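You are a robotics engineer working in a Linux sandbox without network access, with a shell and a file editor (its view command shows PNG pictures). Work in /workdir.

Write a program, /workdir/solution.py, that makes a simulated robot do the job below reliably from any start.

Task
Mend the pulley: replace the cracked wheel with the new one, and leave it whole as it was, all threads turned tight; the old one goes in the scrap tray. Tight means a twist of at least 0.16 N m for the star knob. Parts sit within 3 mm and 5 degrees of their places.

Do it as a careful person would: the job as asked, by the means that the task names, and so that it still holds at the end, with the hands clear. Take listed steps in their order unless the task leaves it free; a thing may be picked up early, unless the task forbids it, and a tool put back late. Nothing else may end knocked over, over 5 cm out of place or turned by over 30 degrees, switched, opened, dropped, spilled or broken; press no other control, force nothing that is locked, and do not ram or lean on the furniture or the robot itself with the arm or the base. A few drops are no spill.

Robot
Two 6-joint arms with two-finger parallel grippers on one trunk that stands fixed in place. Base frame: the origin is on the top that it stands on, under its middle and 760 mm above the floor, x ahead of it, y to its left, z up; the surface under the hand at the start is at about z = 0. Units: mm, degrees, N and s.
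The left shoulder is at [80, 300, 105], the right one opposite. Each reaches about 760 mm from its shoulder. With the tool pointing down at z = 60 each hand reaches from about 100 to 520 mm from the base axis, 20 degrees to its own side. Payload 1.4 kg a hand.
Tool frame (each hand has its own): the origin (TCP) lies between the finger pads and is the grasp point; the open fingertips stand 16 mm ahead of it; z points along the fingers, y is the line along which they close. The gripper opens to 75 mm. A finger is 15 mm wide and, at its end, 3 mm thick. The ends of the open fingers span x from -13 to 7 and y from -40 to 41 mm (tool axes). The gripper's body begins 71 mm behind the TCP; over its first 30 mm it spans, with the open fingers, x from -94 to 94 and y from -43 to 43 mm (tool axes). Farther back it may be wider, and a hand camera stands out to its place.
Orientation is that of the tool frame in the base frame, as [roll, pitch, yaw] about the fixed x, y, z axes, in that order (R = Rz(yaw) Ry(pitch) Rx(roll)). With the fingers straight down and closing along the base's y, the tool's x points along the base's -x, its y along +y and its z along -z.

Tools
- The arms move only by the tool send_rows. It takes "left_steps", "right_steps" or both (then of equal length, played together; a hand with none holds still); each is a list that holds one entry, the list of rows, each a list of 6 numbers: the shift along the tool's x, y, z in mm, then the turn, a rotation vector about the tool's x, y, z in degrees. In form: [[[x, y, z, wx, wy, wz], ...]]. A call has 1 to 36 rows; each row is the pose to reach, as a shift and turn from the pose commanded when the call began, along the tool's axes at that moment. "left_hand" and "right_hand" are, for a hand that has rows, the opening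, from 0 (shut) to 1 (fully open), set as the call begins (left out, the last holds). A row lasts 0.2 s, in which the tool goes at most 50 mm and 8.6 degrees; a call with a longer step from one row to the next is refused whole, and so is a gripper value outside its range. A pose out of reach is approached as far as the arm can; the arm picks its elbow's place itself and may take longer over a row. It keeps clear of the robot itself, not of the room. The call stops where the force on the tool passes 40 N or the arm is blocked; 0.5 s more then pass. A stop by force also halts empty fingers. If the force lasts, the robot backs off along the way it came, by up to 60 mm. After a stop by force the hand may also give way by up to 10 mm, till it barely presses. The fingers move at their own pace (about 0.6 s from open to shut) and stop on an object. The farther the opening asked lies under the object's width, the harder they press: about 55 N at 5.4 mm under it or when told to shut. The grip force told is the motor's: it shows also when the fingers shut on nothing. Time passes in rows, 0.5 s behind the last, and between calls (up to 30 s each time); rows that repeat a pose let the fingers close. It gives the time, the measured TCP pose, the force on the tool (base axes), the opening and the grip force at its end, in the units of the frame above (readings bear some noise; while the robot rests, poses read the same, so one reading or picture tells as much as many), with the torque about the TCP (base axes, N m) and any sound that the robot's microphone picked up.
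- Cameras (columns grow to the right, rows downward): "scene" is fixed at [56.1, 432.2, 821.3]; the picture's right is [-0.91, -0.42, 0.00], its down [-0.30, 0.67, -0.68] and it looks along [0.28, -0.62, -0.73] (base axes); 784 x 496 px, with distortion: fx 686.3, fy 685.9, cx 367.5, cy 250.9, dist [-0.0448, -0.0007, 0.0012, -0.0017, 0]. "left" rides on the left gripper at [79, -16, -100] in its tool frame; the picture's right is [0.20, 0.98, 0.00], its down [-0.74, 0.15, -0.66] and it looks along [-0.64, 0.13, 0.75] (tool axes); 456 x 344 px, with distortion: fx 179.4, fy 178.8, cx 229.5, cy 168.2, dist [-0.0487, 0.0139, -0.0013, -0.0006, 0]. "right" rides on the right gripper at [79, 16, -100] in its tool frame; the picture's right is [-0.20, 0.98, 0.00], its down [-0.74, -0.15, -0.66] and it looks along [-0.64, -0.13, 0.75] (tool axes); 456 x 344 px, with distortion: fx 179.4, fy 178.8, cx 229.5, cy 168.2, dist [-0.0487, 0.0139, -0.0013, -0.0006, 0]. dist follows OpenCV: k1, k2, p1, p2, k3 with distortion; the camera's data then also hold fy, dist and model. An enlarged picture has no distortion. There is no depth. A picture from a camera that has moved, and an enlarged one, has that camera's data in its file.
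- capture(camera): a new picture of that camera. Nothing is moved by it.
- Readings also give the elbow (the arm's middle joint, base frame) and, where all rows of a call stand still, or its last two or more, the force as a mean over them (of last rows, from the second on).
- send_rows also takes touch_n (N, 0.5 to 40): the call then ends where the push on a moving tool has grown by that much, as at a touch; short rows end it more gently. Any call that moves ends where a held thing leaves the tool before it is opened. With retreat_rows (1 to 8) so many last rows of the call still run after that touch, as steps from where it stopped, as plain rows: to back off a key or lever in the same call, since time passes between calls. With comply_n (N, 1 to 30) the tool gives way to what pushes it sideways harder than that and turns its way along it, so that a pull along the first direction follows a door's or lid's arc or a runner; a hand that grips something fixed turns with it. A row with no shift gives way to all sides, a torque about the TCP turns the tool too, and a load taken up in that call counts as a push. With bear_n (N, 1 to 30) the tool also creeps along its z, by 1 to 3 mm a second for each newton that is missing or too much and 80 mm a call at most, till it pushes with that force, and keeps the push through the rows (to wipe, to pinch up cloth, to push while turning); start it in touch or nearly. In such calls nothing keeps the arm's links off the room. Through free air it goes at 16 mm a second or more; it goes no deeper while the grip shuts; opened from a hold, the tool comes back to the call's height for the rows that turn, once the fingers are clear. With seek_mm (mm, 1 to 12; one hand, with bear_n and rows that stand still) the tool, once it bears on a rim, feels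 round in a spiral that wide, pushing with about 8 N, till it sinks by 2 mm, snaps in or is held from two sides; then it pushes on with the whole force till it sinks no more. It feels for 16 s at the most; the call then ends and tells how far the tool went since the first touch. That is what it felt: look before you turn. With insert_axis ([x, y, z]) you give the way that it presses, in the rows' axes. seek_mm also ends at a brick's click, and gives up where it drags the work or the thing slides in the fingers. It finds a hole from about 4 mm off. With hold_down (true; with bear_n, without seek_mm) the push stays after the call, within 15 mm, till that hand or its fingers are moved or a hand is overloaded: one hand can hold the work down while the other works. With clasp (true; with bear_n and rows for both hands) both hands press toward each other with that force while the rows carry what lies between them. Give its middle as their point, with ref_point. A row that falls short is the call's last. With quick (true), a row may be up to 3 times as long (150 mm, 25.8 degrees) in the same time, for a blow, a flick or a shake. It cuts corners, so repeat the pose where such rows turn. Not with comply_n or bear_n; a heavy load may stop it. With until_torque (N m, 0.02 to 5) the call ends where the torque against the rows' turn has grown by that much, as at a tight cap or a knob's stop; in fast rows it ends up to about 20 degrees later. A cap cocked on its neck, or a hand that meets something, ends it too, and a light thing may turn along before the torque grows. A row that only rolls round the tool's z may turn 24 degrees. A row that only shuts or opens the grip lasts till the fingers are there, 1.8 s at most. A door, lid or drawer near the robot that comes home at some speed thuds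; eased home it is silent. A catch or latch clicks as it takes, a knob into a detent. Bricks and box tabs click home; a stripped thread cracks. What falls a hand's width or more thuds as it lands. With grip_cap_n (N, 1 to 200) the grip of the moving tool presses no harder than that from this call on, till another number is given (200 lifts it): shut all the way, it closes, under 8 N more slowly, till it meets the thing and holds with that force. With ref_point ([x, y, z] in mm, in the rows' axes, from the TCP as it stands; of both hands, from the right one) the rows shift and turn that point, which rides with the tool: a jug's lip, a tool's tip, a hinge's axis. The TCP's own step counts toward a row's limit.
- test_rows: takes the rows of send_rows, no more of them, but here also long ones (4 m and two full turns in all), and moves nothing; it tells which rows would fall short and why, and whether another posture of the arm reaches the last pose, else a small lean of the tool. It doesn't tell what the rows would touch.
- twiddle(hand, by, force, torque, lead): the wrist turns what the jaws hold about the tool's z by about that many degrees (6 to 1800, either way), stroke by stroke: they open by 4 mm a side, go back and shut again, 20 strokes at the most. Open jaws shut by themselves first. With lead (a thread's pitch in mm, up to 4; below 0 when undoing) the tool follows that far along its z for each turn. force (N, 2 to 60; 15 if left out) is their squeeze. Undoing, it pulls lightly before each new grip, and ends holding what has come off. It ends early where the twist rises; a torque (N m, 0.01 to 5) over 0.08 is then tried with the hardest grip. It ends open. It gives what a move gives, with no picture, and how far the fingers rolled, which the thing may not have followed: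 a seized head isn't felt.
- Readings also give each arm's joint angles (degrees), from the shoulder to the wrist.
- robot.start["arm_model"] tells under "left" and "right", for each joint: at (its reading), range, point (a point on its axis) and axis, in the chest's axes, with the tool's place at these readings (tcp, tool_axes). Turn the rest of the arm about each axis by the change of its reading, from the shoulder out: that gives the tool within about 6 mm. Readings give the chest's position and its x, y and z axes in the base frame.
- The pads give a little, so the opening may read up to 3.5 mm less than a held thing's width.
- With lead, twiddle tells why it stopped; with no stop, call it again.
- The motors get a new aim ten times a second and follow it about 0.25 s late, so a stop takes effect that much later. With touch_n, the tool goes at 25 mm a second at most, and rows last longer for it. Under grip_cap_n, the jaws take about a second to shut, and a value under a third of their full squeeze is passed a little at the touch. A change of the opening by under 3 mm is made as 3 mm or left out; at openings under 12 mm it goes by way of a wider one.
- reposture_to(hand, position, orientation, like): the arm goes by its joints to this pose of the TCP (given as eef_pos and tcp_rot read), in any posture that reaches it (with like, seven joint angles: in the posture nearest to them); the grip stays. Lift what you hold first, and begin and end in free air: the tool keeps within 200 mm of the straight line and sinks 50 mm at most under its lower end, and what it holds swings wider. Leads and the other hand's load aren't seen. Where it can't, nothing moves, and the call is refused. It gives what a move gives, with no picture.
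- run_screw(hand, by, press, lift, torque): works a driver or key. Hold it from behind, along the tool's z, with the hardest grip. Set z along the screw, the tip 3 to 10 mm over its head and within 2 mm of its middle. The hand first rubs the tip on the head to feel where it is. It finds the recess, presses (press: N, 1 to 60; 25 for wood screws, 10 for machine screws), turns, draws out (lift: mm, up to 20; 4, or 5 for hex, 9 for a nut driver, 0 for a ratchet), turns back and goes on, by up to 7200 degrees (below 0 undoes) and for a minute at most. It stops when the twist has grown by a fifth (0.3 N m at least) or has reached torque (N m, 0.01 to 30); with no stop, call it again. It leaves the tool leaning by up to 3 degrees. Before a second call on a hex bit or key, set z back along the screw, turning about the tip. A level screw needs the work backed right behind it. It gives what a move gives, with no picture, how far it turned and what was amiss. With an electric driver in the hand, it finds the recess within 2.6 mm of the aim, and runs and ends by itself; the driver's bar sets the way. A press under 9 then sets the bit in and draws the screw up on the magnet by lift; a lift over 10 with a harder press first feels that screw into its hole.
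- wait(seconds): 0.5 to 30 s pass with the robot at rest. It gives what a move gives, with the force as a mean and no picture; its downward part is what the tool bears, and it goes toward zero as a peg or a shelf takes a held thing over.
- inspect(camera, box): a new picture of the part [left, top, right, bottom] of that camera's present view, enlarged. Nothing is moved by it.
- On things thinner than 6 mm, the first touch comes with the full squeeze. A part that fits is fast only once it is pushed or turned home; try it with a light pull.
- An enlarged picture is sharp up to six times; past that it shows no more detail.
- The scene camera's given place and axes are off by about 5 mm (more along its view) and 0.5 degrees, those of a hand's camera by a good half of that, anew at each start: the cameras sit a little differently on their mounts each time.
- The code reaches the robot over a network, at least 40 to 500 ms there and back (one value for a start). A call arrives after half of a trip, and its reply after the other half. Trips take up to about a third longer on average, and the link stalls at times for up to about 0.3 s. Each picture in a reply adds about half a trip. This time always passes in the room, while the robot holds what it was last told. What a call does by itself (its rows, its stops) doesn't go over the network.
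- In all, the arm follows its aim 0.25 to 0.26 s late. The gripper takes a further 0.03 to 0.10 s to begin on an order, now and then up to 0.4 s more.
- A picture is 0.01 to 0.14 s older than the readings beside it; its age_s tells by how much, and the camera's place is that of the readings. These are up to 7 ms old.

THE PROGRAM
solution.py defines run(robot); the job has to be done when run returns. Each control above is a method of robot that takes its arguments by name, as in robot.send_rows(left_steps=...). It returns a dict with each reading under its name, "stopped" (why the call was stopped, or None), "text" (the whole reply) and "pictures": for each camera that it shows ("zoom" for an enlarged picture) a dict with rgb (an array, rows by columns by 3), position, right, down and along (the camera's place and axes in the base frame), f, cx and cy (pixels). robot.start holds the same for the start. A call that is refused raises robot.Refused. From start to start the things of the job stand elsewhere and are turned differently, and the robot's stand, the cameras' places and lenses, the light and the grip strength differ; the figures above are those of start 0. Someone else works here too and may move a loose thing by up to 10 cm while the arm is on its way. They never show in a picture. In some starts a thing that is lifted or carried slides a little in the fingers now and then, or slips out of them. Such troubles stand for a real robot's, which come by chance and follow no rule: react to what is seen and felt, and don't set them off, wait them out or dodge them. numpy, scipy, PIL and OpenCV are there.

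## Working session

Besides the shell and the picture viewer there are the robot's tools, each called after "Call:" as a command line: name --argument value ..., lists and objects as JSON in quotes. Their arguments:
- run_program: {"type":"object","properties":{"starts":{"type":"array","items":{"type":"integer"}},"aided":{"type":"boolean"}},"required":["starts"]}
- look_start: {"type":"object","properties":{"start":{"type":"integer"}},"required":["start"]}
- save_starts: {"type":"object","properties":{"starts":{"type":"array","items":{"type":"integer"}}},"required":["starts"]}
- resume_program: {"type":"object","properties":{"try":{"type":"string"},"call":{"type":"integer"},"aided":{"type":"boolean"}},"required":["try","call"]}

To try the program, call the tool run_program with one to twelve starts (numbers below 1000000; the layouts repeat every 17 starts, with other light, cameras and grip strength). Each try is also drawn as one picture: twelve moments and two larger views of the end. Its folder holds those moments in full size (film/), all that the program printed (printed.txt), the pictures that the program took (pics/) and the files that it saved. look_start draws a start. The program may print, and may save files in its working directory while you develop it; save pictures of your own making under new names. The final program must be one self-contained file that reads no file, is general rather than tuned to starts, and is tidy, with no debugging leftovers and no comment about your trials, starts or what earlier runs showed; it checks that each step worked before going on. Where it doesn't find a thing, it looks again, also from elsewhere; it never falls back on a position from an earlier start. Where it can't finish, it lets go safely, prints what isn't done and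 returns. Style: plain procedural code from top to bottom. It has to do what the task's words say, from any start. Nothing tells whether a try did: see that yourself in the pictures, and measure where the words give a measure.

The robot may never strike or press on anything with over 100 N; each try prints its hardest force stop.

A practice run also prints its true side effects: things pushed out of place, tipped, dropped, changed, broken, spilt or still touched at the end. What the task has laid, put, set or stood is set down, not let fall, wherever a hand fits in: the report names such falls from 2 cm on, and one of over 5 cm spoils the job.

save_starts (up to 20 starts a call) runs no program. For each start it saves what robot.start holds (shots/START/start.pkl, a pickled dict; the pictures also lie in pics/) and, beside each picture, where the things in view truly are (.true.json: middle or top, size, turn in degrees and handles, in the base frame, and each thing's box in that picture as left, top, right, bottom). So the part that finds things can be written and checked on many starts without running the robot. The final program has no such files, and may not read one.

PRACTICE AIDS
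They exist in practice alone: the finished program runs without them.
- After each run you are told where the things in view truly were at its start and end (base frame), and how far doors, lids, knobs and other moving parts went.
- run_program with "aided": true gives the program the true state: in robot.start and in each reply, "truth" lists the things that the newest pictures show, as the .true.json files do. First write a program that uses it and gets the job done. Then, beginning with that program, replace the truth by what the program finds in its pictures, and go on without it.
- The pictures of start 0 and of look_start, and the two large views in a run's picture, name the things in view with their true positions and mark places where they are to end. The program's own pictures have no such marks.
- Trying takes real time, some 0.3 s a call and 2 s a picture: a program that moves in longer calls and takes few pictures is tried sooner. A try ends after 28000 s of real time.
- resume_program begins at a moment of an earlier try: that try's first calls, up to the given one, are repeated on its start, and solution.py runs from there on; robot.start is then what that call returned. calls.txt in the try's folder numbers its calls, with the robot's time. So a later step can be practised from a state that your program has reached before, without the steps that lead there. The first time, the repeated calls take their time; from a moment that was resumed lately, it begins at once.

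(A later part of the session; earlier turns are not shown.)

```bash
cd /workdir; mv src/i_knob.py src/k_knob.py; mv src/h_hand.py src/j_hand.py; mv src/gg_find.py src/h_find.py; w/mk.sh; python3 -c "import solution"; cat src/a_geo.py src/b_shapes.py src/c_parts.py src/d_fit.py
```

```text
import cv2
import numpy as np
from scipy.ndimage import maximum_filter1d
from scipy.optimize import least_squares
from scipy.spatial.transform import Rotation

inv = np.linalg.inv
norm = np.linalg.norm


# ---------------------------------------------------------------- poses (mm, degrees)

def turn(v):
    """Rotation matrix of a rotation vector."""
    return cv2.Rodrigues(np.radians(np.asarray(v, float)))[0]


def turn_of(R):
    """Rotation vector of a rotation matrix."""
    return np.degrees(Rotation.from_matrix(R[:3, :3]).as_rotvec())


def pose(R, p):
    T = np.eye(4)
    T[:3, :3], T[:3, 3] = R, p
    return T


def level(p, yaw=0.0):
    return pose(turn([0, 0, yaw]), p)


def apply(T, points):
    return np.asarray(points, float) @ T[:3, :3].T + T[:3, 3]


def raised(T, dz):
    return level([0, 0, dz]) @ T


def nudged(T, x, centre):
    """T turned by x[3:] about centre and shifted by x[:3], in base axes."""
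    R = turn(x[3:])
    return pose(R @ T[:3, :3], centre + x[:3] + R @ (T[:3, 3] - centre))


def change(A, B, point=(0, 0, 0)):
    """Shift of a point and turn that lead from pose A to pose B, in base axes."""
    return np.r_[apply(B, point) - apply(A, point), turn_of(B[:3, :3] @ A[:3, :3].T)]


def yaw_of(T):
    return np.degrees(np.arctan2(T[1, 0], T[0, 0]))


def heading(T):
    """Yaw of a tool pose."""
    return np.degrees(np.arctan2(-T[0, 1], T[1, 1]))


def lean_of(T):
    """Forward lean of a tool pose."""
    return np.degrees(np.arctan2(-T[2, 0], -T[2, 2]))


def tilt_of(T):
    return np.degrees(np.arccos(np.clip(T[2, 2], -1, 1)))


def wrap(angle, period=360):
    return (angle + period / 2) % period - period / 2


def tool_at(p, yaw, lean):
    """Tool pose with the fingers pointing down, leaning forward about their closing line."""
    return pose(turn([0, 0, yaw]) @ turn([0, -lean, 0]) @ np.diag([-1.0, 1, -1]), p)


def between(A, B, mm, degrees):
    """Evenly spaced poses from A (left out) to B."""
    d = change(A, B)
    n = int(max(1, np.ceil(norm(d[:3]) / mm), np.ceil(norm(d[3:]) / degrees)))
    return [nudged(A, d * k / n, A[:3, 3]) for k in range(1, n + 1)]


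# ---------------------------------------------------------------- shapes
# A shape holds edges (points with tangents), upright rods (whose outline depends on
# the view) and convex solids (which hide edges).

def circle(r, x=0, y=0, n=120):
    a = np.arange(n) * 2 * np.pi / n
    return np.c_[x + r * np.cos(a), y + r * np.sin(a)]


def oblong(w, h, x=0, y=0, r=0):
    corners = np.array([[1, 1], [-1, 1], [-1, -1], [1, -1]]) * [w / 2 - r, h / 2 - r] + [x, y]
    if not r:
        return corners
    arcs = circle(r, n=24)[np.arange(25) % 24]
    return np.vstack([arcs[6 * k:6 * k + 7] + c for k, c in enumerate(corners)])


def star(r, depth):
    return circle(1) * (r + depth * np.cos(np.arange(120) * np.pi / 10))[:, None]


def rim(line, z, step=3.0):
    ring = np.vstack([line, line[:1]])
    s = np.r_[0, np.cumsum(norm(np.diff(ring, axis=0), axis=1))]
    n = max(20, int(s[-1] / step))
    t = (np.arange(n) + 0.5) * s[-1] / n
    before, at, after = (np.c_[np.interp(t + d, s, ring[:, 0]), np.interp(t + d, s, ring[:, 1]), np.full(n, z)]
                         for d in (-0.3, 0, 0.3))
    return {'edges': [np.c_[at, (after - before) / norm(after - before, axis=1)[:, None]]]}


def solid(line, z0, z1):
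    side = np.roll(line, -1, 0) - line
    n = np.c_[side[:, 1], -side[:, 0]] / norm(side, axis=1)[:, None]
    planes = np.vstack([np.c_[n, np.zeros(len(n)), (n * line).sum(1)], [0, 0, 1, z1], [0, 0, -1, -z0]])
    return {'solids': [planes - [0, 0, 0, 0.3]]}


def shape(*pieces):
    return {key: [x for piece in pieces for x in piece.get(key, [])] for key in ('edges', 'rods', 'solids')}


def slab(line, z0, z1, step=3.0):
    return shape(rim(line, z0, step), rim(line, z1, step), solid(line, z0, z1))


def rod(r, z0, z1, x=0, y=0, rims=(), step=3.0):
    return shape({'rods': [(x, y, r, z0, z1, step)]}, solid(circle(r, x, y, 24), z0, z1),
                 *[rim(circle(r, x, y), z, step) for z in rims])


def lifted(form, dz):
    return {'edges': [e + [0, 0, dz, 0, 0, 0] for e in form['edges']],
            'rods': [(x, y, r, z0 + dz, z1 + dz, step) for x, y, r, z0, z1, step in form['rods']],
            'solids': [P + np.outer(P[:, 2], [0, 0, 0, dz]) for P in form['solids']]}


def bulk(form):
    return shape({'solids': form['solids']})


def post(x):
    return shape(rod(6.45, 12, 72, x, 0, [12, 72.2]), rod(4, 72, 81.5, x, 0, step=1.5), rim(circle(1.8, x), 85.2))


def fingers(gap):
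    finger = np.array([[1, 0, 0, 8.5], [0, 0, 1, 17], [0, 0, -1, 80], [-1, 0, 1, 24], [0, -1, 0, 0.5 - gap / 2],
                       [0, 1, 0.25, 9 + gap / 2]])
    return shape({'solids': [finger, finger * [1, -1, 1, 1]]}, solid(oblong(87, 130, -31), -120, -53))


BLOCK = shape(slab(oblong(152, 100, r=12), 2.4, 11.5), rim(oblong(50.4, 11.3, 0, -41.7), 11.6, 2),
              rod(21.4, 2.5, 11.5, 0, 68, [11.5]), rim(circle(11, 0, 68), 12), post(58.1), post(-58.1),
              rim(circle(11.7), 15.8), rod(4.95, 16, 94, step=2), rim(circle(3.95), 96.2))
COVER = shape(slab(oblong(140, 35.7), 0.2, 8), rim(circle(4.8, 58.2), 8), rim(circle(4.8, -58.2), 8), rim(circle(5.7), 8))
WHEEL = shape(rim(circle(44), 13.7), rim(circle(44), 30.3), solid(circle(43, n=24), 13.7, 30), rim(circle(35.6), 32),
              rod(14.85, 31, 43.3, rims=[43.3], step=2), rod(14.85, 0.7, 13, rims=[0.7], step=2),
              rim(circle(8.45), 44, 2), rim(circle(5.4), 44, 2))
SPACER = shape(rod(12.5, 0.7, 11.4, rims=[0.7, 11.4], step=1.5), rim(circle(5.8), 12, 1.5))
KNOB = shape(rod(10.8, 0, 14, rims=[0], step=1.5), rim(star(21.1, 1.97), 14.7, 1.5), rim(star(21.1, 1.97), 25.5, 1.5),
             solid(circle(19, n=12), 14.7, 26), rim(circle(5), 0, 1.5))
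PARTS_TRAY = shape(rim(oblong(200, 300, r=10), 14, 6), rim(oblong(195, 295, r=7), 14.4, 6),
                   rim(oblong(7.5, 59.5, 32, -100), 14), rim(oblong(7.5, 59.5, -32, -100), 14),
                   rim(circle(4.5, 42.5, -25.5), 12.5), rim(circle(4.5, -42.5, -25.5), 12.5))
SCRAP_TRAY = shape(rim(oblong(170, 170, r=12), 33, 5), rim(oblong(164, 164, r=9), 34, 5))

# middle: height of its middle; top: height of its widest upper edges; radius: room it takes;
# period: degrees after which it looks the same (0: round); paint: its colour and a ring (radius, height) that has it;
# seat: height of its underside on the axle; hold: height at which it is held; depth: how far the fingertips go past
# that; width: between the fingers; leans: how far the fingers may lean from its axis
THING = {
    'block': dict(form=BLOCK, middle=50, top=11.5, radius=90, period=360),
    'parts tray': dict(form=PARTS_TRAY, middle=14, top=14, radius=170, period=360),
    'scrap tray': dict(form=SCRAP_TRAY, middle=34, top=33.5, radius=115, period=90, paint=('orange', 70, 25)),
    'old wheel': dict(form=WHEEL, middle=22, top=31, radius=45, period=0, paint=('pale', 39, 31),
                      seat=16, hold=37, depth=1.5, width=29.5, leans=50),
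    'new wheel': dict(form=WHEEL, middle=22, top=31, radius=45, period=0, paint=('blue', 39, 31),
                      seat=16, hold=37, depth=1.5, width=29.5, leans=50),
    'spacer': dict(form=SPACER, middle=6, top=11.5, radius=13, period=0, paint=('brass', 9, 12),
                   seat=60, hold=6, depth=2.5, width=25, leans=90),
    'cover': dict(form=COVER, middle=4, top=8, radius=72, period=180,
                  seat=72, hold=4, depth=7, width=36, leans=70),
    'knob': dict(form=KNOB, middle=14, top=25.5, radius=23, period=60, paint=('red', 14, 26),
                 seat=81, hold=20, depth=11, width=43, leans=180)}
# hue, its spread, least and most saturation
PAINT = {'red': (2, 14, 0.45, 1), 'orange': (21, 11, 0.55, 1), 'brass': (43, 14, 0.45, 1), 'blue': (220, 25, 0.35, 1),
         'pale': (0, 180, 0, 0.45)}
AXLE_TOP, THREAD_TOP, PITCH = 96, 90, 1.5
TIP = np.array([1.0, 0, 16])        # the point between the fingertips, in the tool frame
# ---------------------------------------------------------------- fitting shapes to pictures

def project(pic, points):
    d = np.asarray(points, float) - pic['position']
    z = np.maximum(d @ pic['along'], 1e-3)
    return np.stack([pic['cx'] + pic['f'] * (d @ pic['right']) / z, pic['cy'] + pic['f'] * (d @ pic['down']) / z], -1)


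def hidden(solids, eye, points):
    out = np.zeros(len(points), bool)
    for P in solids:
        b = (eye - points) @ P[:, :3].T
        t = (P[:, 3] - points @ P[:, :3].T) / np.where(np.abs(b) < 1e-9, 1e-9, b)
        out |= np.where(b < 0, t, 0).max(1).clip(0) < np.where(b >= 0, t, 1).min(1).clip(None, 1)
    return out


def outline(pic, form, T, others=()):
    """The edges of a shape at pose T that the picture should show; others are (shape, pose) pairs."""
    eye = apply(inv(T), pic['position'])
    edges = list(form['edges'])
    for x, y, r, z0, z1, step in form['rods']:
        d = eye[:2] - [x, y]
        if norm(d) > r:
            heights = np.outer(np.arange(z0 + 1, z1 - 0.5, step), [0, 0, 1, 0, 0, 0])
            for a in np.arctan2(d[1], d[0]) + np.array([1, -1]) * np.arccos(r / norm(d)):
                edges.append(heights + [x + r * np.cos(a), y + r * np.sin(a), 0, 0, 0, 1])
    E = np.vstack(edges)
    X = apply(T, E[:, :3])
    uv, (h, w) = project(pic, X), pic['rgb'].shape[:2]
    E = E[(uv > 3).all(1) & (uv < [w - 4, h - 4]).all(1) & ((X - pic['position']) @ pic['along'] > 20)]
    for other, U in [(form, T), *others]:
        E = E[~hidden(other['solids'], apply(inv(U), pic['position']), apply(inv(U) @ T, E[:, :3]))]
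    return E


def normals(pic, T, E):
    X = apply(T, E[:, :3])
    uv = project(pic, X)
    t = project(pic, X + 0.1 * E[:, 3:] @ T[:3, :3].T) - uv
    return X, uv, np.c_[t[:, 1], -t[:, 0]] / (norm(t, axis=1)[:, None] + 1e-12)


def contrast(d):
    grey = d.mean(-1, keepdims=True)
    return np.sqrt(grey[..., 0] ** 2 + 3 * ((d - grey) ** 2).sum(-1))


def smooth(pic):
    if 'smooth' not in pic:
        pic['smooth'] = cv2.GaussianBlur(pic['rgb'].astype(np.float32), (0, 0), 0.7)
    return pic['smooth']


def crossings(pic, uv, n, reach):
    """Offsets and strengths (0 to 1) of the picture's edges along each normal."""
    s = np.arange(-reach - 1, reach + 1.1, 0.5)
    v = 0
    for k in (-2, 0, 2):
        at = (uv[:, None] + k * n[:, None, ::-1] * [-1, 1] + s[:, None] * n[:, None]).astype(np.float32)
        v = v + cv2.remap(smooth(pic), at[..., 0], at[..., 1], cv2.INTER_LINEAR, borderMode=cv2.BORDER_REPLICATE) / 3
    g = contrast(v[:, 4:] - v[:, :-4])
    a, b, c = g[:, :-2], g[:, 1:-1], g[:, 2:]
    strength = np.minimum(b / (v[:, 3:-3].mean(2) + 25) / 0.3, 1)
    peak = (b >= a) & (b > c) & (strength > 0.11)
    return peak * (s[3:-3] + 0.25 * (a - c) / np.minimum(a - 2 * b + c, -1e-9)), peak * strength


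def refine(pics, form, T, prior, sigma, pivot, others=(), reaches=(14, 10, 7, 5, 3, 2, 2)):
    """Pose that lays the shape's edges on the pictures', and the share of them that is found."""
    weight = np.diag(1 / np.square(np.asarray(sigma, float)))
    for reach in reaches:
        seen = []
        for pic in pics:
            E = outline(pic, form, T, others)
            if len(E) >= 8:
                _, uv, n = normals(pic, T, E)
                offset, strength = crossings(pic, uv, n, reach + 2)
                seen.append((pic, E, n, (uv * n).sum(1)[:, None] + offset, strength))
        if not seen:
            return T, 0.0
        spread = max(0.7, 0.4 * reach)
        for _ in range(4):
            centre = apply(T, pivot)
            H, b, found = weight.copy(), weight @ change(T, prior, pivot), []
            for pic, E, n, at, strength in seen:
                X = apply(T, E[:, :3])
                d = at - (project(pic, X) * n).sum(1)[:, None]
                p = strength * np.exp(-0.5 * (d / spread) ** 2)
                best = np.arange(len(p)), p.argmax(1)
                w = 0.3 * p[best] / (p[best] + 0.15) / spread ** 2
                ray = X - pic['position']
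                z = (ray @ pic['along'])[:, None]
                across = n[:, :1] * pic['right'] + n[:, 1:] * pic['down']
                G = pic['f'] / z * (across - (across * ray).sum(1)[:, None] / z * pic['along'])
                A = np.c_[G, np.radians(np.cross(X - centre, G))]
                H += A.T @ (A * w[:, None])
                b += A.T @ (w * d[best])
                found.append(((np.abs(d) < np.maximum(1.3, 0.45 * pic['f'] / z)) & (strength > 0.15)).any(1))
            T = nudged(T, np.linalg.solve(H, b), centre)
    return T, np.concatenate(found).mean()


def edge_maps(rgb):
    """How clearly each pixel lies on an edge, for twelve directions of its normal."""
    tone = cv2.GaussianBlur(np.log(rgb + 25), (0, 0), 0.7)
    gx, gy = cv2.Sobel(tone, -1, 1, 0, scale=0.25), cv2.Sobel(tone, -1, 0, 1, scale=0.25)
    sizes = [contrast(gx * np.cos(a) + gy * np.sin(a)).astype(np.float32) for a in np.arange(12) * np.pi / 12]
    return np.array([cv2.GaussianBlur(np.maximum(g - 1.5 * sizes[i - 6], 0) / (g + 0.15), (0, 0), 0.8)
                     for i, g in enumerate(sizes)])


def best_shifts(maps, uv, n, R, top):
    """Scores and shifts, of up to R pixels, that lay points with normals n on the maps' edges."""
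    score = np.zeros((2 * R + 1, 2 * R + 1), np.float32)
    ways = np.rint(np.arctan2(n[:, 1], n[:, 0]) * 12 / np.pi).astype(int) % 12
    for (u, v), way in zip(np.rint(uv).astype(int), ways):
        score += maps[way, v - R:v + R + 1, u - R:u + R + 1]
    rows, cols = np.nonzero(score >= cv2.dilate(score, np.ones((5, 5))))
    return [(score[rows[i], cols[i]] / len(uv), cols[i] - R, rows[i] - R) for i in np.argsort(-score[rows, cols])[:top]]


def slide(pic, form, poses, pivot, span, others, top=3):
    """The best few among the poses, each shifted across the view by up to span."""
    scales = [max(20, (apply(T, pivot) - pic['position']) @ pic['along']) / pic['f'] for T in poses]
    k = min(1, 0.55 * np.median(scales))
    R = int(span * k / np.median(scales)) + 1
    maps = edge_maps(cv2.resize(smooth(pic), None, fx=k, fy=k, interpolation=cv2.INTER_AREA))
    maps, ranked = np.pad(maps, [(0, 0), (R + 1, R + 1), (R + 1, R + 1)]), []
    for T, mm in zip(poses, scales):
        E = outline(pic, form, T, others)
        if len(E) >= 10:
            _, uv, n = normals(pic, T, E)
            ranked += [(score, level((du * pic['right'] + dv * pic['down']) * mm / k) @ T)
                       for score, du, dv in best_shifts(maps, (uv + 0.5) * k + 0.5 + R, n, R, 3)]
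    return [T for _, T in sorted(ranked, key=lambda r: -r[0])[:top]]


def scan(pic, form, height, period, centre, span, top=5):
    """Likely poses of an upright shape within span of a point, going by its edges at one height."""
    E = np.vstack(form['edges'])
    E = E[np.abs(E[:, 2] - height) < 2]
    size = norm(E[:, :2], axis=1).max()
    k = np.clip(45 / size, 0.35, 0.7)
    half = int((span + size) * k) + 3
    steps = np.arange(-half, half + 1) / k
    grid = np.stack([*np.meshgrid(steps, steps), np.full((len(steps),) * 2, height)], -1) + centre
    uv = project(pic, grid).astype(np.float32)
    shown = ((uv > 2) & (uv < np.array(pic['rgb'].shape[1::-1]) - 3)).all(-1)
    blur = max(0.5, 0.4 * pic['f'] / norm(centre - pic['position']) / k)
    flat = cv2.remap(cv2.GaussianBlur(pic['rgb'].astype(np.float32), (0, 0), blur), uv[..., 0], uv[..., 1],
                     cv2.INTER_LINEAR, borderMode=cv2.BORDER_REPLICATE)
    maps, ranked, poses = edge_maps(flat) * shown, [], []
    for yaw in np.arange(0, max(period, 1), 130 / (size * k)):
        R = turn([0, 0, yaw])[:2, :2]
        ranked += [(score, yaw, du, dv) for score, du, dv in
                   best_shifts(maps, E[:, :2] @ R.T * k + half, E[:, [4, 3]] * [1, -1] @ R.T, int(span * k), top)]
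    for _, yaw, du, dv in sorted(ranked, reverse=True):
        T = level(centre + [du / k, dv / k, 0], yaw)
        if all(norm(T[:3, 3] - U[:3, 3]) > 15 or abs(wrap(yaw - yaw_of(U), period or 1)) > 25 for U in poses):
            poses.append(T)
        if len(poses) == top:
            break
    return poses


def fit(pic, form, guess, sigma, pivot, span, turns=(0,), others=()):
    """Best pose of a shape near a guess, and the share of its edges that is found."""
    starts = [guess] + slide(pic, form, [guess @ level([0, 0, 0], angle) for angle in turns], pivot, span, others)
    return max((refine([pic], form, T, guess, sigma, pivot, others) for T in starts), key=lambda r: r[1])
```

```bash
cd /workdir; cat src/e_arm.py src/f_see.py src/g_way.py
```

```text
# ---------------------------------------------------------------- arms
# Poses are true ones unless they are called "read": the two differ by the joints' zero
# errors, which calibrate() finds together with the hand cameras' mounts.

ARM = {}        # hand -> kinematics, calibration and commanded pose
CAMERA = {}     # camera -> its first picture
NOW = {}        # the robot and its newest readings
JOINTS = [0, 1, 3, 4, 5, 6]
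OTHER = {'left': 'right', 'right': 'left'}


class Mishap(Exception):
    """Something went wrong that a new attempt may put right."""


def read_pose(hand):
    return pose(Rotation.from_euler('xyz', NOW[hand + '_tcp_rot'], degrees=True).as_matrix(), NOW[hand + '_eef_pos'])


def read_joints(hand):
    return np.array(NOW[hand + '_joint angles'], float)[JOINTS]


def camera_pose(pic):
    return pose(Rotation.from_matrix(np.c_[pic['right'], pic['down'], pic['along']]).as_matrix(), pic['position'])


def seen_from(pic, C):
    return dict(pic, position=C[:3, 3], right=C[:3, 0], down=C[:3, 1], along=C[:3, 2])


def set_up(robot):
    NOW.update(robot.start, robot=robot)
    CAMERA.update(robot.start['pictures'])
    chest = pose(np.array(NOW['chest axes']).T, NOW['chest position'])
    for hand, model in robot.start['arm_model'].items():
        axes = np.array(model['axis'])[JOINTS] @ chest[:3, :3].T
        mount = inv(read_pose(hand)) @ camera_pose(robot.start['pictures'][hand])
        ARM[hand] = {
            'at': np.array(model['at'])[JOINTS], 'range': np.array(model['range'])[JOINTS],
            'points': apply(chest, np.array(model['point'])[JOINTS]), 'axes': axes / norm(axes, axis=1)[:, None],
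            'tool': chest @ pose(Rotation.from_matrix(np.array(model['tool_axes']).T).as_matrix(), model['tcp']),
            'read mount': mount, 'mount': mount, 'zero': np.zeros(6), 'command': read_pose(hand)}


def forward(hand, q, jacobian=False):
    arm, T, axes, points = ARM[hand], np.eye(4), [], []
    for axis, point, angle in zip(arm['axes'], arm['points'], q - arm['at']):
        axes.append(T[:3, :3] @ axis)
        points.append(apply(T, point))
        R = turn(axis * angle)
        T = T @ pose(R, point - R @ point)
    T = T @ arm['tool']
    if not jacobian:
        return T
    return T, np.vstack([np.radians(np.cross(axes, T[:3, 3] - np.array(points))).T, np.array(axes).T])


def foot(hand):
    return ARM[hand]['points'][0] * [1, 1, 0]


def bearing(hand, p):
    """Direction from the arm's foot to a point."""
    d = p - foot(hand)
    return np.degrees(np.arctan2(d[1], d[0]))


def solve(hand, T):
    """Joint angles for a pose, or None."""
    arm = ARM[hand]
    q, way = arm['at'].copy(), bearing(hand, T[:3, 3])
    q[0] = way * arm['axes'][0][2]
    q[5] = wrap(heading(T) - way) * arm['axes'][5][2]
    for _ in range(15):
        F, J = forward(hand, q, True)
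        error = change(F, T)
        if np.abs(error).max() < 0.02:
            return q
        step = np.linalg.solve(J.T @ J + 1e-3 * np.eye(6), J.T @ error)
        q += step * min(1, 20 / np.abs(step).max())
    return None


def slack(hand, *poses):
    """Degrees left to the nearest joint limit, over all the poses."""
    low, high = ARM[hand]['range'].T
    least = 180
    for T in poses:
        q = solve(hand, T)
        if q is None:
            return -90
        least = min(least, (q - low).min(), (high - q).min(), q[2] - 20)
    return least


def correction(hand, q, zero):
    return forward(hand, q + zero) @ inv(forward(hand, q))


def tool_pose(hand):
    return correction(hand, read_joints(hand), ARM[hand]['zero']) @ read_pose(hand)


def as_read(hand, T):
    q = solve(hand, T)
    if q is None:
        return inv(correction(hand, read_joints(hand), ARM[hand]['zero'])) @ T
    return forward(hand, q - ARM[hand]['zero'])


def aimed(hand):
    """The pose that the hand was last told to go to."""
    return correction(hand, read_joints(hand), ARM[hand]['zero']) @ ARM[hand]['command']


def send(hand, poses, gap=None, **options):
    """Play poses as rows; gap is the opening in mm. Returns why the hand stopped, or None."""
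    if gap is not None:
        options[hand + '_hand'] = float(np.clip(gap / 75, 0, 1))
    rows = [ARM[hand]['command']]
    for T in poses:
        rows += between(rows[-1], as_read(hand, T), 45, 8.4)
    for first in range(1, len(rows), 36):
        reads = rows[first:first + 36]
        steps = [inv(ARM[hand]['command']) @ T for T in reads]
        options[hand + '_steps'] = [[np.r_[D[:3, 3], turn_of(D)].tolist() for D in steps]]
        NOW.update(NOW['robot'].send_rows(**options))
        stopped = NOW['stopped']
        ARM[hand]['command'] = read_pose(hand) if stopped or 'out of reach' in NOW['text'] else reads[-1]
        if stopped and held_by(hand):
            pause(1)
        check_hold(hand)
        if stopped:
            return stopped
    return None


def move(hand, *poses, mm=25, degrees=6, rest=2, **options):
    """Go through the poses in straight lines, so many mm and degrees a row."""
    rows = [aimed(hand)]
    for T in poses:
        rows += between(rows[-1], T, mm, degrees)
    return send(hand, rows[1:] + rows[-1:] * rest, **options)


def grip(hand, gap, force=200):
    send(hand, [aimed(hand)] * 3, gap=gap, grip_cap_n=force)
    return NOW[hand + '_finger_gap']


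def pause(seconds=0.5):
    NOW.update(NOW['robot'].wait(seconds=seconds))


def picture(camera, point, radius):
    """An enlarged picture of what lies within radius of a point."""
    view = CAMERA[camera]
    if camera in ARM:
        view = seen_from(view, tool_pose(camera) @ ARM[camera]['mount'])
    size = np.array(view['rgb'].shape[1::-1], float)
    middle = np.array([view['cx'], view['cy']])
    depth = max(30, (point - view['position']) @ view['along'])
    half = size * np.clip(view['f'] * max(radius, 40) / depth / size[1], 1 / 12, 0.5)
    centre = project(view, point) - middle
    centre *= 1 + view['dist'][0] * min(2, (norm(centre) / view['f']) ** 2)
    centre = np.clip(middle + centre, half, size - half)
    box = np.rint(np.r_[centre - half, centre + half]).astype(int).tolist()
    pic = NOW['robot'].inspect(camera=camera, box=box)['pictures']['zoom']
    if camera not in ARM:
        return pic
    arm, q = ARM[camera], read_joints(camera)
    read = camera_pose(pic) @ inv(arm['read mount'])
    tool = correction(camera, q, arm['zero']) @ read
    return dict(seen_from(pic, tool @ arm['mount']), hand=camera, joints=q, read=read, tool=tool)


def calibrate(views, block):
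    """Joint zeros and camera mounts from (picture, block pose in it) pairs; returns the block's pose, or None
    if the views disagree."""
    hands = sorted({pic['hand'] for pic, _ in views})
    sigma = np.r_[np.tile([2.0] * 6 + [3.0] * 3 + [0.35] * 3, len(hands)), 50, 50, 50]
    relative = [inv(camera_pose(pic)) @ T for pic, T in views]

    def unpack(x):
        arms = {h: (p[:6], pose(turn(p[9:]), p[6:9]) @ ARM[h]['read mount'])
                for h, p in zip(hands, x[:-3].reshape(-1, 12))}
        return arms, level([block[0, 3] + x[-3], block[1, 3] + x[-2], 0], yaw_of(block) + x[-1])

    def misfit(x):
        arms, B = unpack(x)
        out = [x / sigma]
        for (pic, _), T in zip(views, relative):
            zero, mount = arms[pic['hand']]
            seen = correction(pic['hand'], pic['joints'], zero) @ pic['read'] @ mount @ T
            out.append(change(B, seen, [0, 0, 60]) / [0.6, 0.6, 0.6, 0.2, 0.2, 0.2])
        return np.concatenate(out)

    best = least_squares(misfit, np.zeros(len(sigma)), loss='soft_l1', f_scale=2, x_scale=sigma, max_nfev=15)
    if (norm(best.fun[len(sigma):].reshape(-1, 6), axis=1) > 10).sum() > 2:
        return None
    arms, B = unpack(best.x)
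    for hand, (zero, mount) in arms.items():
        ARM[hand].update(zero=zero, mount=mount)
    return B


# ---------------------------------------------------------------- keeping track of the things

PLACE = {}      # thing that stands free -> its pose
SEATED = {}     # part on the axle -> its height there
HELD = {}       # part in a hand -> (hand, its pose in the tool frame)
LOST = {}       # thing that has to be looked for -> the point where to begin


def where(name):
    if name in HELD:
        return tool_pose(HELD[name][0]) @ HELD[name][1]
    if name in SEATED:
        return PLACE['block'] @ level([0, 0, SEATED[name]])
    return PLACE[name]


def on_axle(height):
    return apply(PLACE['block'], [0, 0, height])


def note(name, record, value):
    for other in (PLACE, SEATED, HELD, LOST):
        other.pop(name, None)
    record[name] = value


def note_height(name, height):
    seat = THING[name]['seat']
    note(name, SEATED, seat if abs(height - seat) < 3 and name != 'knob' else height)


def lose(name, why):
    note(name, LOST, where(name)[:3, 3] * [1, 1, 0])
    raise Mishap(f'the {name} {why}')


def held_by(hand):
    return [name for name, (holder, _) in HELD.items() if holder == hand]


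def check_hold(hand):
    for name in held_by(hand):
        if NOW[hand + '_finger_gap'] < THING[name]['width'] - 10:
            pause(2)
            lose(name, 'slipped out of the fingers')


def middle_of(name, T):
    return apply(T, [0, 0, THING[name]['middle']])


def edge_points(name, T):
    return apply(T, np.vstack(THING[name]['form']['edges'])[:, :3])


def form_of(name):
    if name != 'block':
        return THING[name]['form']
    return shape(BLOCK, *[lifted(bulk(KNOB) if part == 'knob' else THING[part]['form'], z) for part, z in SEATED.items()])


def in_the_way(name):
    """Shapes and poses of all that may hide a thing."""
    others = [other for other in (*PLACE, *HELD) if other != name and not (other == 'block' and name in SEATED)]
    return ([(form_of(other), where(other)) for other in others]
            + [(fingers(NOW[hand + '_finger_gap']), tool_pose(hand)) for hand in ARM])


def paint_mask(pic, name):
    hue, saturation, _ = cv2.split(cv2.cvtColor(smooth(pic), cv2.COLOR_RGB2HSV))
    wanted, spread, least, most = PAINT[THING[name]['paint'][0]]
    return (np.abs(wrap(hue - wanted)) <= spread) & (least <= saturation) & (saturation <= most)


def painted(pic, name, T):
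    """Whether the picture has a thing's colour where the thing would show it."""
    if 'paint' not in THING[name]:
        return True
    _, radius, height = THING[name]['paint']
    ring = outline(pic, shape(rim(circle(radius), height)), T, in_the_way(name))
    u, v = project(pic, apply(T, ring[:, :3])).astype(int).T
    return paint_mask(pic, name)[v, u].sum() > 0.3 * len(ring)


def match(pic, name, guess, sigma, span):
    """Best pose of a thing near a guess, and how well the picture bears it out (0 to 1)."""
    sigma = np.r_[sigma[:5], sigma[5] if THING[name]['period'] else sigma[4]]
    turns = {60: range(-30, 30, 10), 0: [0]}.get(THING[name]['period'], [-5, 0, 5])
    T, share = fit(pic, form_of(name), guess, sigma, [0, 0, THING[name]['middle']], span, turns, in_the_way(name))
    return T, share * painted(pic, name, T)


def measure(pic, name, guess, sigma, span=10):
    """Pose of a thing that a picture shows near a guess, or None."""
    T, share = match(pic, name, guess, sigma, span)
    return T if share > 0.55 else None


def sight(hand, name, sigma=(20, 20, 4, 1.5, 1.5, 60), span=15):
    """Pose of a thing in a new picture of the place where it should be, or None."""
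    guess = where(name)
    pic = picture(hand, middle_of(name, guess), 1.1 * THING[name]['radius'] + span)
    return measure(pic, name, guess, sigma, span)


def confirm(hand, name):
    """Look whether a thing is still in its place, and bring that up to date."""
    T = sight(hand, name)
    if T is None:
        lose(name, 'is not where it was')
    PLACE[name] = T


def height_on_axle(hand, name):
    """Height at which a part that should be on the axle is seen there."""
    confirm(hand, 'block')
    T = sight(hand, name, [0.3, 0.3, 4, 0.3, 0.3, 60], 5)
    if T is None:
        lose(name, 'is not on the axle')
    return (inv(PLACE['block']) @ T)[2, 3]


# ---------------------------------------------------------------- finding the way

FINGER = [(-6, 0, 16), (8, 0, 16), (-6, 4, 16), (8, 4, 16), (-12, 9, 0), (8, 9, 0), (-25, 16, -30), (8, 16, -30)]
BODY = ([(x, y, -71) for x in (-94, -47, 0, 47, 94) for y in (-43, 0, 43)]
        + [(x, y, -53) for x in (-70, -30, 10) for y in (-65, 0, 65)] + [(110, y, -85) for y in (-40, 0, 40)])
ROOM = 22       # mm by which the open fingers are wider than a part


def hand_points(hand, gap):
    """Points on the outside of a hand and of what it holds, in the tool frame."""
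    return np.vstack([BODY, *[[(x, side * (gap / 2 + y), z) for x, y, z in FINGER] for side in (-1, 1)],
                      *[edge_points(name, HELD[name][1])[::6] for name in held_by(hand)]])


def obstacles(*ignored):
    """Points on all that stands about."""
    names = [name for name in (*PLACE, *(SEATED if 'block' in PLACE else ())) if name not in ignored]
    return np.vstack([np.zeros((1, 3))] + [edge_points(name, where(name)) for name in names])


def crowding(points, cloud, margin):
    """How much the points come within a margin of the obstacles, which reach down to the table."""
    d = points[:, None] - cloud
    d[..., 2] = d[..., 2].clip(0)
    return np.square((1 - norm(d, axis=2).min(1) / margin).clip(0)).sum()


def headroom(points, cloud):
    """How far points have to rise to pass well over all that is near them."""
    d = cloud - points[:, None]
    ground = 95 if LOST else 4
    return max(0, 20 + d[..., 2][norm(d[..., :2], axis=2) < 30].max(initial=ground - points[:, 2].min()))


def take_up_sag(hand):
    """Count the place where the soft arm has come to rest as the one it was sent to."""
    ARM[hand]['command'] = pose(ARM[hand]['command'][:3, :3], read_pose(hand)[:3, 3])


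def travel(hand, T, gap=None):
    """Go to a pose, or to over it where something stands there, passing over all that is in the way."""
    points, cloud = hand_points(hand, gap or NOW[hand + '_finger_gap']), obstacles()
    way = [aimed(hand)] + between(aimed(hand), T, 20, 7)
    least = np.array([U[2, 3] + headroom(apply(U, points), cloud) for U in way])
    heights = maximum_filter1d(least, 3)
    heights = np.minimum(np.maximum.accumulate(heights), np.maximum.accumulate(heights[::-1])[::-1])
    poses = [raised(U, z - U[2, 3]) for U, z in zip(way + [T], np.r_[heights, least[-1]])]
    if move(hand, *poses, degrees=8, gap=gap):
        move(hand, raised(aimed(hand), 20))
        raise Mishap(f'the {hand} hand was stopped on its way')
    take_up_sag(hand)


def lookout(hand, point, turned=0):
    """A pose from which the hand's camera has a point and its surroundings in view, if asked from one side."""
    way = bearing(hand, point)
    distance = np.clip(norm((point - foot(hand))[:2]), 215, 440)
    return tool_at(foot(hand) + turn([0, 0, way]) @ ([distance, 0, 170] - turn([0, 0, turned]) @ [90, 0, 0]),
                   way + turned, 20)


def station(hand, T):
    """Bring a hand to a pose unless it is about there; an empty one opens wide."""
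    if norm(change(aimed(hand), T)) > 15:
        travel(hand, T, None if held_by(hand) else 75)


def retire(hand):
    station(hand, lookout(hand, foot(hand) + [290, 0, 0]))
```

```bash
cd /workdir; cat src/h_find.py src/j_hand.py
```

```text
# ---------------------------------------------------------------- searching

SPOTS = [np.array([x, y, 0.0]) for x, y in
         [(350, 0), (350, 240), (350, -240), (170, 0), (190, 200), (190, -200), (520, 0), (520, 240), (520, -240),
          (270, 440), (270, -420)]]
# views of the block for the calibration: turn from the arm's own direction, lean, distance and height
VIEWS = [(0, 20, 90, 180), (-50, 25, 60, 160), (-80, 10, 30, 150), (-30, 0, 60, 150), (30, 30, 20, 160),
         (60, 0, 50, 150), (80, 15, 30, 150), (0, 12, 10, 150)]
LOOSE = [20, 20, 20, 20, 20, 20]


def nearest_hand(point):
    return min(ARM, key=lambda hand: norm(point - foot(hand)) + 200 * len(held_by(hand)))


def look_over(hand, point, turned=0):
    retire(OTHER[hand])
    station(hand, lookout(hand, point, turned))


def likely(pic, name, centre, span, heights=(0,)):
    """Poses at which a picture may show an upright thing within span of a point, the best first."""
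    thing, poses = THING[name], []
    sigma = LOOSE if 'seat' in thing else [20, 20, 8, 4, 4, 30]
    found = [match(pic, name, guess, sigma, 8) for height in heights
             for guess in scan(pic, thing['form'], thing['top'], thing['period'], centre + [0, 0, height], span)]
    for T, share in sorted(found, key=lambda r: -r[1]):
        if share > 0.45 and all(norm(change(U, T)[:3]) > 20 or 'seat' not in thing for U in poses):
            poses.append(T)
    return poses


def patches(pic, name, centre, span):
    """Poses behind the patches of a part's colour that have about its size, the nearest to a point first."""
    mask = cv2.morphologyEx(paint_mask(pic, name).astype(np.uint8), cv2.MORPH_OPEN, np.ones((3, 3)))
    _, _, stats, middles = cv2.connectedComponentsWithStats(mask)
    points = []
    for area, (u, v) in zip(stats[1:, 4], middles[1:]):
        ray = pic['along'] + ((u - pic['cx']) * pic['right'] + (v - pic['cy']) * pic['down']) / pic['f']
        depth = (45 - pic['position'][2]) / min(ray[2], -0.05)
        point = pic['position'] + depth * ray
        if 0.3 < area * (depth / pic['f'] / THING[name]['radius']) ** 2 < 12 and norm((point - centre)[:2]) < span:
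            points.append(point)
    return [level(point - [0, 0, THING[name]['middle']]) for point in sorted(points, key=lambda p: norm(p - centre))]


def leads(pic, name, centre):
    """Rough poses at which a picture may show a thing round a point."""
    if name in ('knob', 'spacer', 'new wheel'):
        return patches(pic, name, centre, 200)[:5]
    return likely(pic, name, centre, 130, (4, 16, 45, 72, 90) if 'seat' in THING[name] else (0,))[:3]


def tumbled(pic, name, guess):
    """Poses that a part in line with a guess may have, at any height and however it lies."""
    pivot = np.array([0, 0, THING[name]['middle']])
    ray = middle_of(name, guess) - pic['position']
    ray /= norm(ray)
    if name == 'cover':
        across = np.cross(ray, guess[:3, 0])
        attitudes = [turn(ray * a) @ turn(across * b / norm(across)) @ guess[:3, :3] @ turn([c, 0, 0])
                     for a in (-4, 0, 4) for b in range(-48, 49, 12) for c in range(-60, 61, 30)]
    else:
        attitudes = [turn([0, 0, a]) @ turn([0, b, 0]) for b in range(0, 181, 18)
                     for a in np.arange(0, 360, 20 / max(0.05, np.sin(np.radians(b))))]
    poses = []
    for height in (12, 35, 58, 80, 102):
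        middle = pic['position'] + ray * (height - pic['position'][2]) / min(ray[2], -0.05)
        poses += slide(pic, THING[name]['form'], [pose(R, middle - R @ pivot) for R in attitudes], pivot,
                       12 + 0.3 * THING[name]['radius'], (), 3)
    return [guess] + [match(pic, name, T, LOOSE, 3)[0] for T in poses]


def best_of(pics, name, poses):
    """How well the pictures bear out each of the poses that a part may have (0 to 1), the best first."""
    form, others, ranked = THING[name]['form'], in_the_way(name), []
    for T in poses:
        T, share = refine(pics, form, T, T, LOOSE, [0, 0, THING[name]['middle']], others)
        shown = np.mean([len(outline(pic, form, T, others)) / (len(outline(pic, form, T)) + 1) for pic in pics])
        possible = -10 < edge_points(name, T)[:, 2].min() < 110 and any(painted(pic, name, T) for pic in pics)
        ranked.append((share * min(1, 0.4 + shown) * possible, T))
    return sorted(ranked, key=lambda r: -r[0])


def examine(hand, name, guess):
    """Pose of a part that the hand's camera has in line with a guess, from there and from one side, or None."""
    pics, poses = [], []
    for least in (0.5, 0.62):
        if pics:
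            look_over(hand, middle_of(name, guess), 45 * np.sign(bearing(hand, guess[:3, 3])))
        pics.append(picture(hand, middle_of(name, guess), 1.2 * THING[name]['radius'] + 25))
        ranked = best_of(pics, name, poses + tumbled(pics[-1], name, guess))
        (share, guess), poses = ranked[0], [T for _, T in ranked[:6]]
        if share < least:
            return None
    return guess


def note_part(name, T):
    """Take down where a part has come to lie, which may be on the axle."""
    part = THING[name]
    if name != 'knob' and T[2, 2] < 0:
        T = T @ pose(turn([180, 0, 0]), [0, 0, 2 * part['middle']])
    relative = inv(PLACE['block']) @ T
    square = tilt_of(relative) < 6 and (name != 'cover' or abs(wrap(yaw_of(relative), 180)) < 5)
    highest = THREAD_TOP if name == 'knob' else part['seat']
    if square and norm(relative[:2, 3]) < 4 and part['seat'] - 3 < relative[2, 3] < highest + 3:
        note_height(name, relative[2, 3])
    else:
        note(name, PLACE, T)


def find(name):
    """Look for a thing, first where it was last, with either hand, then all over the table."""
    start, radius = LOST[name], THING[name]['radius']
    views = [(nearest_hand(spot), spot) for spot in [start] + sorted(SPOTS, key=lambda spot: norm(spot - start))]
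    for hand, spot in [views[0], (OTHER[views[0][0]], start), *views[1:]]:
        look_over(hand, spot)
        for guess in leads(picture(hand, spot + [0, 0, 20], 140 + radius), name, spot):
            if 'seat' in THING[name]:
                look_over(hand, spot)
                T = examine(hand, name, guess)
                if T is not None:
                    return note_part(name, T)
            else:
                look_over(hand, guess[:3, 3])
                T, share = match(picture(hand, middle_of(name, guess), 1.1 * radius + 20), name, guess,
                                 [20, 20, 8, 3, 3, 30], 20)
                if share > 0.65:
                    return note(name, PLACE, T)
    raise RuntimeError(f'the {name} is nowhere to be seen')


def survey():
    """Look at the block from many sides, to learn how far the arms truly are from their readings."""
    views = []
    for hand in ARM:
        retire(OTHER[hand])
        way, seen = bearing(hand, on_axle(0)), []
        for turned, lean, back, height in VIEWS:
            T = tool_at(on_axle(0) * [1, 1, 0] + turn([0, 0, way + turned]) @ [-back, 0, height], way + turned, lean)
            poses = [level(turn([0, 0, way]) @ [-pull, 0, 0]) @ T for pull in range(0, 200, 15)]
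            travel(hand, next((T for T in poses if slack(hand, T) > 4), lookout(hand, on_axle(0))))
            pic = picture(hand, on_axle(35), 95)
            B = measure(pic, 'block', PLACE['block'], [10, 10, 10, 4, 4, 4], 30)
            if B is not None:
                seen.append((pic, B))
        if len(seen) < 6:
            lose('block', 'is not where it was')
        views += seen
    B = calibrate(views, PLACE['block'])
    if B is None:
        lose('block', 'did not stand still')
    PLACE['block'] = B
    return True


# ---------------------------------------------------------------- handling

SQUEEZE = 30    # N


def gripping(name, T, yaw, lean):
    """Tool pose with the fingers round a part at that pose, turned and leaning as seen from the part."""
    return T @ tool_at([0, 0, THING[name]['hold']], yaw, lean) @ level([0, 0, THING[name]['depth']] - TIP)


def placing(name, p, yaw):
    """Tool pose, turned to that yaw, that holds the part in the hand upright with its underside at a point."""
    relative = inv(HELD[name][1])
    return level(p, yaw - heading(relative)) @ relative


def spun(T, centre, angle):
    return nudged(T, np.r_[0, 0, 0, 0, 0, angle], centre)


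def lengthwise(hand, T):
    """Yaw with which a hand can close across something long that lies at that pose."""
    return yaw_of(T) + 180 * (abs(wrap(yaw_of(T) - bearing(hand, T[:3, 3]))) > 100)


def yaw_at_axle(hand, name):
    return lengthwise(hand, PLACE['block']) if name == 'cover' else bearing(hand, on_axle(0))


def push(hand):
    """Upward force on the hand."""
    return NOW[hand + '_ft_force'][2]


def close_in(hand, T, point=TIP):
    """Come down on a pose, taking out on the way what the soft joints leave. Ends early at a touch; returns how far
    over the pose the hand is."""
    spare, free = 4, []
    while spare:
        error, aim, before = change(tool_pose(hand), T, point), aimed(hand), tool_pose(hand)[2, 3]
        if error[2] > -1.2 and norm(error[:2]) < 0.7:
            break
        down = np.clip(min(-2.5, 0.5 * error[2]), error[2], 0) if error[2] < 0 else 0
        step = np.r_[0.7 * error[:2], down, 0.7 * error[3:] * (np.abs(error[3:]) > 0.45)]
        free.append(push(hand))
        if move(hand, nudged(aim, step, apply(aim, point)), mm=5) or push(hand) > max(0, np.median(free)) + 7:
            move(hand, raised(aimed(hand), 3))
            break
        spare -= before - tool_pose(hand)[2, 3] < 1
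    take_up_sag(hand)
    return -change(tool_pose(hand), T, point)[2]


def lower(hand, distance):
    """Lower the hand till it bears on something, which should be after that distance. Returns by how much it
    stopped short of there."""
    goal, free = tool_pose(hand)[2, 3] - distance, [max(0, push(hand))]
    while (left := tool_pose(hand)[2, 3] - goal) > -15:
        step = np.clip(min(left - 4, distance - left - 3), 2, 7)
        stopped = move(hand, raised(aimed(hand), -step), mm=3)
        left, force = tool_pose(hand)[2, 3] - goal, push(hand) - np.median(free[-3:])
        if stopped or force > (5 if left < 3 else 11):
            break
        if force < 2.5:
            free.append(push(hand))
    return left


def draw_up(hand, distance, limit=13):
    """Lift the hand; goes back down and returns False if what it holds will not come."""
    start, gone = aimed(hand), 0
    while gone < distance:
        gone = min(distance, gone + np.clip(gone - 4, 2, 15))
        if move(hand, raised(start, gone), mm=4) or push(hand) < -limit:
            move(hand, start, mm=4)
            return False
    return True


def clasp(hand, name, force=SQUEEZE):
    """Shut the fingers on a part."""
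    if abs(grip(hand, 0, force) - THING[name]['width'] + 1) > 5:
        grip(hand, THING[name]['width'] + ROOM)
        lose('block' if name in SEATED else name, 'is not under the fingers')


def release(hand, name, record, value):
    """Open the fingers and lift them clear."""
    note(name, record, value)
    grip(hand, THING[name]['width'] + ROOM)
    travel(hand, aimed(hand))


def cheapest(hand, options):
    """Of (cost, pose) pairs the best one, with a cost added where the arm hardly gets to the pose or over it."""
    best = np.inf, None
    for cost, G in sorted(options, key=lambda option: option[0]):
        if cost >= best[0]:
            break
        cost += 3 * max(0, 5 - slack(hand, G, raised(G, 35)))
        best = (cost, G) if cost < best[0] else best
    return best


def grasp(hand, name):
    """The cost and pose of a hand's best grasp on a part: best is one that can also hold it over the axle."""
    part, T = THING[name], where(name)
    points, cloud, options = hand_points(hand, part['width'] + ROOM), obstacles(name), []
    floor = min(6, edge_points(name, T)[:, 2].min() + 0.5)
    for lean in range(-part['leans'], part['leans'] + 1, 10):
        over = gripping(name, level(on_axle(AXLE_TOP + 22)), yaw_at_axle(hand, name), lean)
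        awkward = abs(lean - 20) / 10 + np.clip(6 - slack(hand, over), 0, 6)
        for yaw in range(0, 360, 180 if name == 'cover' else 15):
            G = gripping(name, T, yaw, lean)
            G = raised(G, max(0, floor - apply(G, TIP)[2] + 7 * abs(G[2, 0])))
            if G[2, 2] < -0.55 and apply(G, BODY)[:, 2].min() > 15:
                turned = wrap(heading(G) - bearing(hand, G[:3, 3]))
                options.append((awkward + 10 * crowding(apply(G, points), cloud, 10) + 15 * abs(G[2, 1])
                                + abs(turned) / 60, G))
    return cheapest(hand, options)


def reach_for(hand, name, G):
    """Bring the open fingers round a part, at a pose that a look from just above it puts right."""
    travel(hand, G, THING[name]['width'] + ROOM)
    before = where(name)
    confirm(hand, 'block' if name in SEATED else name)
    shift = change(before, where(name), [0, 0, THING[name]['hold']]) * [1, 1, 1, 0, 0, name == 'cover']
    if norm(shift) > 20:
        raise Mishap(f'the {name} has moved')
    if close_in(hand, nudged(G, shift, apply(G, TIP))) > 9:
        lose('block' if name in SEATED else name, 'is not under the fingers')


def take(hand, name):
    """Take a part up, with the other hand where it lies too badly for this one."""
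    cost, G = grasp(hand, name)
    if cost > 30 and (other := grasp(OTHER[hand], name))[0] < cost - 15:
        hand, (cost, G) = OTHER[hand], other
    if G is None:
        raise RuntimeError(f'the {name} lies where no hand can take it')
    if norm(tool_pose(OTHER[hand])[:2, 3] - G[:2, 3]) < 260:
        retire(OTHER[hand])
    reach_for(hand, name, G)
    clasp(hand, name)
    T = where(name)
    note(name, HELD, (hand, inv(tool_pose(hand)) @ T))
    if not draw_up(hand, max(12, (AXLE_TOP + 8 - T[2, 3]) * (norm((T[:3, 3] - on_axle(0))[:2]) < 8))):
        release(hand, name, PLACE, T)
        lose(name, 'does not come up')


def see_in_hand(hand, name):
    """Bring a held part's place between the fingers up to date; returns the picture that shows it."""
    guess = where(name)
    pic = picture(hand, middle_of(name, guess), THING[name]['radius'] + 18)
    T = measure(pic, name, guess, [5, 5, 5, 6, 6, 30])
    if T is None:
        return None
    HELD[name] = hand, inv(tool_pose(hand)) @ T
    return pic


def resting_pose(hand, name, tray):
    """Tool pose that sets the held part down, as upright as the hand can, on a free place in a tray; with no tray,
    on the table between the arms."""
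    points, cloud, options = hand_points(hand, THING[name]['width'] + ROOM), obstacles(), []
    G = placing(name, np.zeros(3), 0)
    G = G @ pose(turn([0, lean_of(G) - np.clip(lean_of(G), -45, 32), 0]), np.zeros(3))
    T = G @ HELD[name][1]
    G = level(-np.r_[middle_of(name, T)[:2], edge_points(name, T)[:, 2].min()]) @ G
    if tray is None:
        spots = [np.array([x, y, 0.0]) for x in range(120, 351, 38) for y in range(-90, 91, 30)]
    elif tray == 'scrap tray':
        spots = [apply(PLACE[tray], [0, 0, 4])]
    else:
        spots = [apply(PLACE[tray], [u, v, 4]) for u in range(-60, 61, 20) for v in range(-20, 121, 20)]
        if name == 'cover':
            rails = PLACE[tray] @ level([0, -100, 14])
            U = level(rails[:3, 3], lengthwise(hand, rails)) @ G
            options.append((crowding(apply(U, points), obstacles(tray), 6) - 1, U))
    for p in spots:
        for turned in (0, -40, 40, -85, 85):
            U = level(p, bearing(hand, p) + turned) @ G
            options.append((crowding(apply(U, points), cloud, 25) + abs(turned) / 200 + norm(p - on_axle(0)) / 500, U))
    return cheapest(hand, options)[1]


def set_down(hand, name, tray):
    G = resting_pose(hand, name, tray)
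    travel(hand, raised(G, 20))
    if tray:
        before = PLACE[tray]
        confirm(hand, tray)
        shift = change(before, PLACE[tray], apply(inv(before), G[:3, 3]))
        if norm(shift) > 20:
            raise Mishap(f'the {tray} has moved')
        G = level(shift[:3]) @ G
    see_in_hand(hand, name)
    if lower(hand, 9 + close_in(hand, raised(G, 9))) > 12:
        raise Mishap(f'something is in the way of the {name}')
    move(hand, raised(aimed(hand), 1))
    release(hand, name, PLACE, where(name))
    if tilt_of(PLACE[name]) > 10:
        lose(name, 'is not upright yet')
    confirm(hand, name)


def watch(hand, name):
    """Measure a held part and the block against each other, with both hands' cameras."""
    B = measure(picture(hand, on_axle(75), 85), 'block', PLACE['block'], [10, 10, 10, 2, 2, 4])
    if B is None:
        lose('block', 'is not where it was')
    PLACE['block'] = B
    pics = [see_in_hand(hand, name)]
    if pics[0] is None:
        check_hold(hand)
        raise Mishap(f'the {name} cannot be made out in the hand')
    side = picture(OTHER[hand], on_axle(75), 85)
    seen = measure(side, 'block', B, [10, 10, 10, 2, 2, 4])
    if seen is not None:
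        pics.append(seen_from(side, B @ inv(seen) @ camera_pose(side)))
    T, share = refine(pics, THING[name]['form'], where(name), where(name), [5, 5, 5, 6, 6, 0.1],
                      [0, 0, THING[name]['middle']], in_the_way(name), (5, 3, 2, 2))
    if share > 0.55:
        HELD[name] = hand, inv(tool_pose(hand)) @ T
    return inv(PLACE['block']) @ where(name)


def over_axle(name, height):
    """Pose of the hand that puts its part square over the axle, with its underside at that height."""
    relative = inv(PLACE['block']) @ where(name)
    relative = pose(turn(np.degrees(np.cross(relative[:3, 2], [0, 0, 1]))), [0, 0, 0]) @ relative
    yaw = 180 * round(yaw_of(relative) / 180) if name == 'cover' else yaw_of(relative)
    return PLACE['block'] @ level([0, 0, height], yaw) @ inv(HELD[name][1])


def thread_on(hand, name, seat):
    """Line a held part up over the axle's tip and lower it to its seat."""
    relative = watch(hand, name)
    for _ in range(4):
        close_in(hand, over_axle(name, AXLE_TOP + 2), HELD[name][1][:3, 3])
        relative = watch(hand, name)
        if norm(relative[:2, 3]) < 1 and tilt_of(relative) < 1.5:
            break
    short = lower(hand, relative[2, 3] - seat)
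    for _ in range(4):
        if short < 3 or short > AXLE_TOP - 3 - seat:
            break
        start = raised(aimed(hand), 1.5)
        move(hand, spun(start, on_axle(0), 3), spun(start, on_axle(0), -3), start, degrees=2)
        short = lower(hand, where(name)[2, 3] - on_axle(seat)[2])
    if abs(short) > 4:
        move(hand, raised(aimed(hand), AXLE_TOP + 10 - seat - short), mm=4)
        raise Mishap(f'the {name} does not go on the axle')


def can_mount(hand, name):
    G = placing(name, on_axle(AXLE_TOP + 14), yaw_at_axle(hand, name))
    return -5 < lean_of(G) < 45 and slack(hand, G) > 0


def mount(hand, name):
    way = bearing(OTHER[hand], on_axle(0))
    station(OTHER[hand], tool_at(on_axle(0) + turn([0, 0, way]) @ [-150, 0, 190], way, 40))
    travel(hand, placing(name, on_axle(AXLE_TOP + 14), yaw_at_axle(hand, name)))
    if name == 'knob':
        thread_on(hand, name, THREAD_TOP)
        note(name, SEATED, THREAD_TOP)
        retire(OTHER[hand])
        twist(hand, wrap(bearing(hand, on_axle(0)) - 40 - heading(aimed(hand))))
        release(hand, name, SEATED, SEATED[name])
    else:
        thread_on(hand, name, THING[name]['seat'])
        move(hand, raised(aimed(hand), 1))
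        release(hand, name, SEATED, THING[name]['seat'])
    note_height(name, height_on_axle(hand, name))
```

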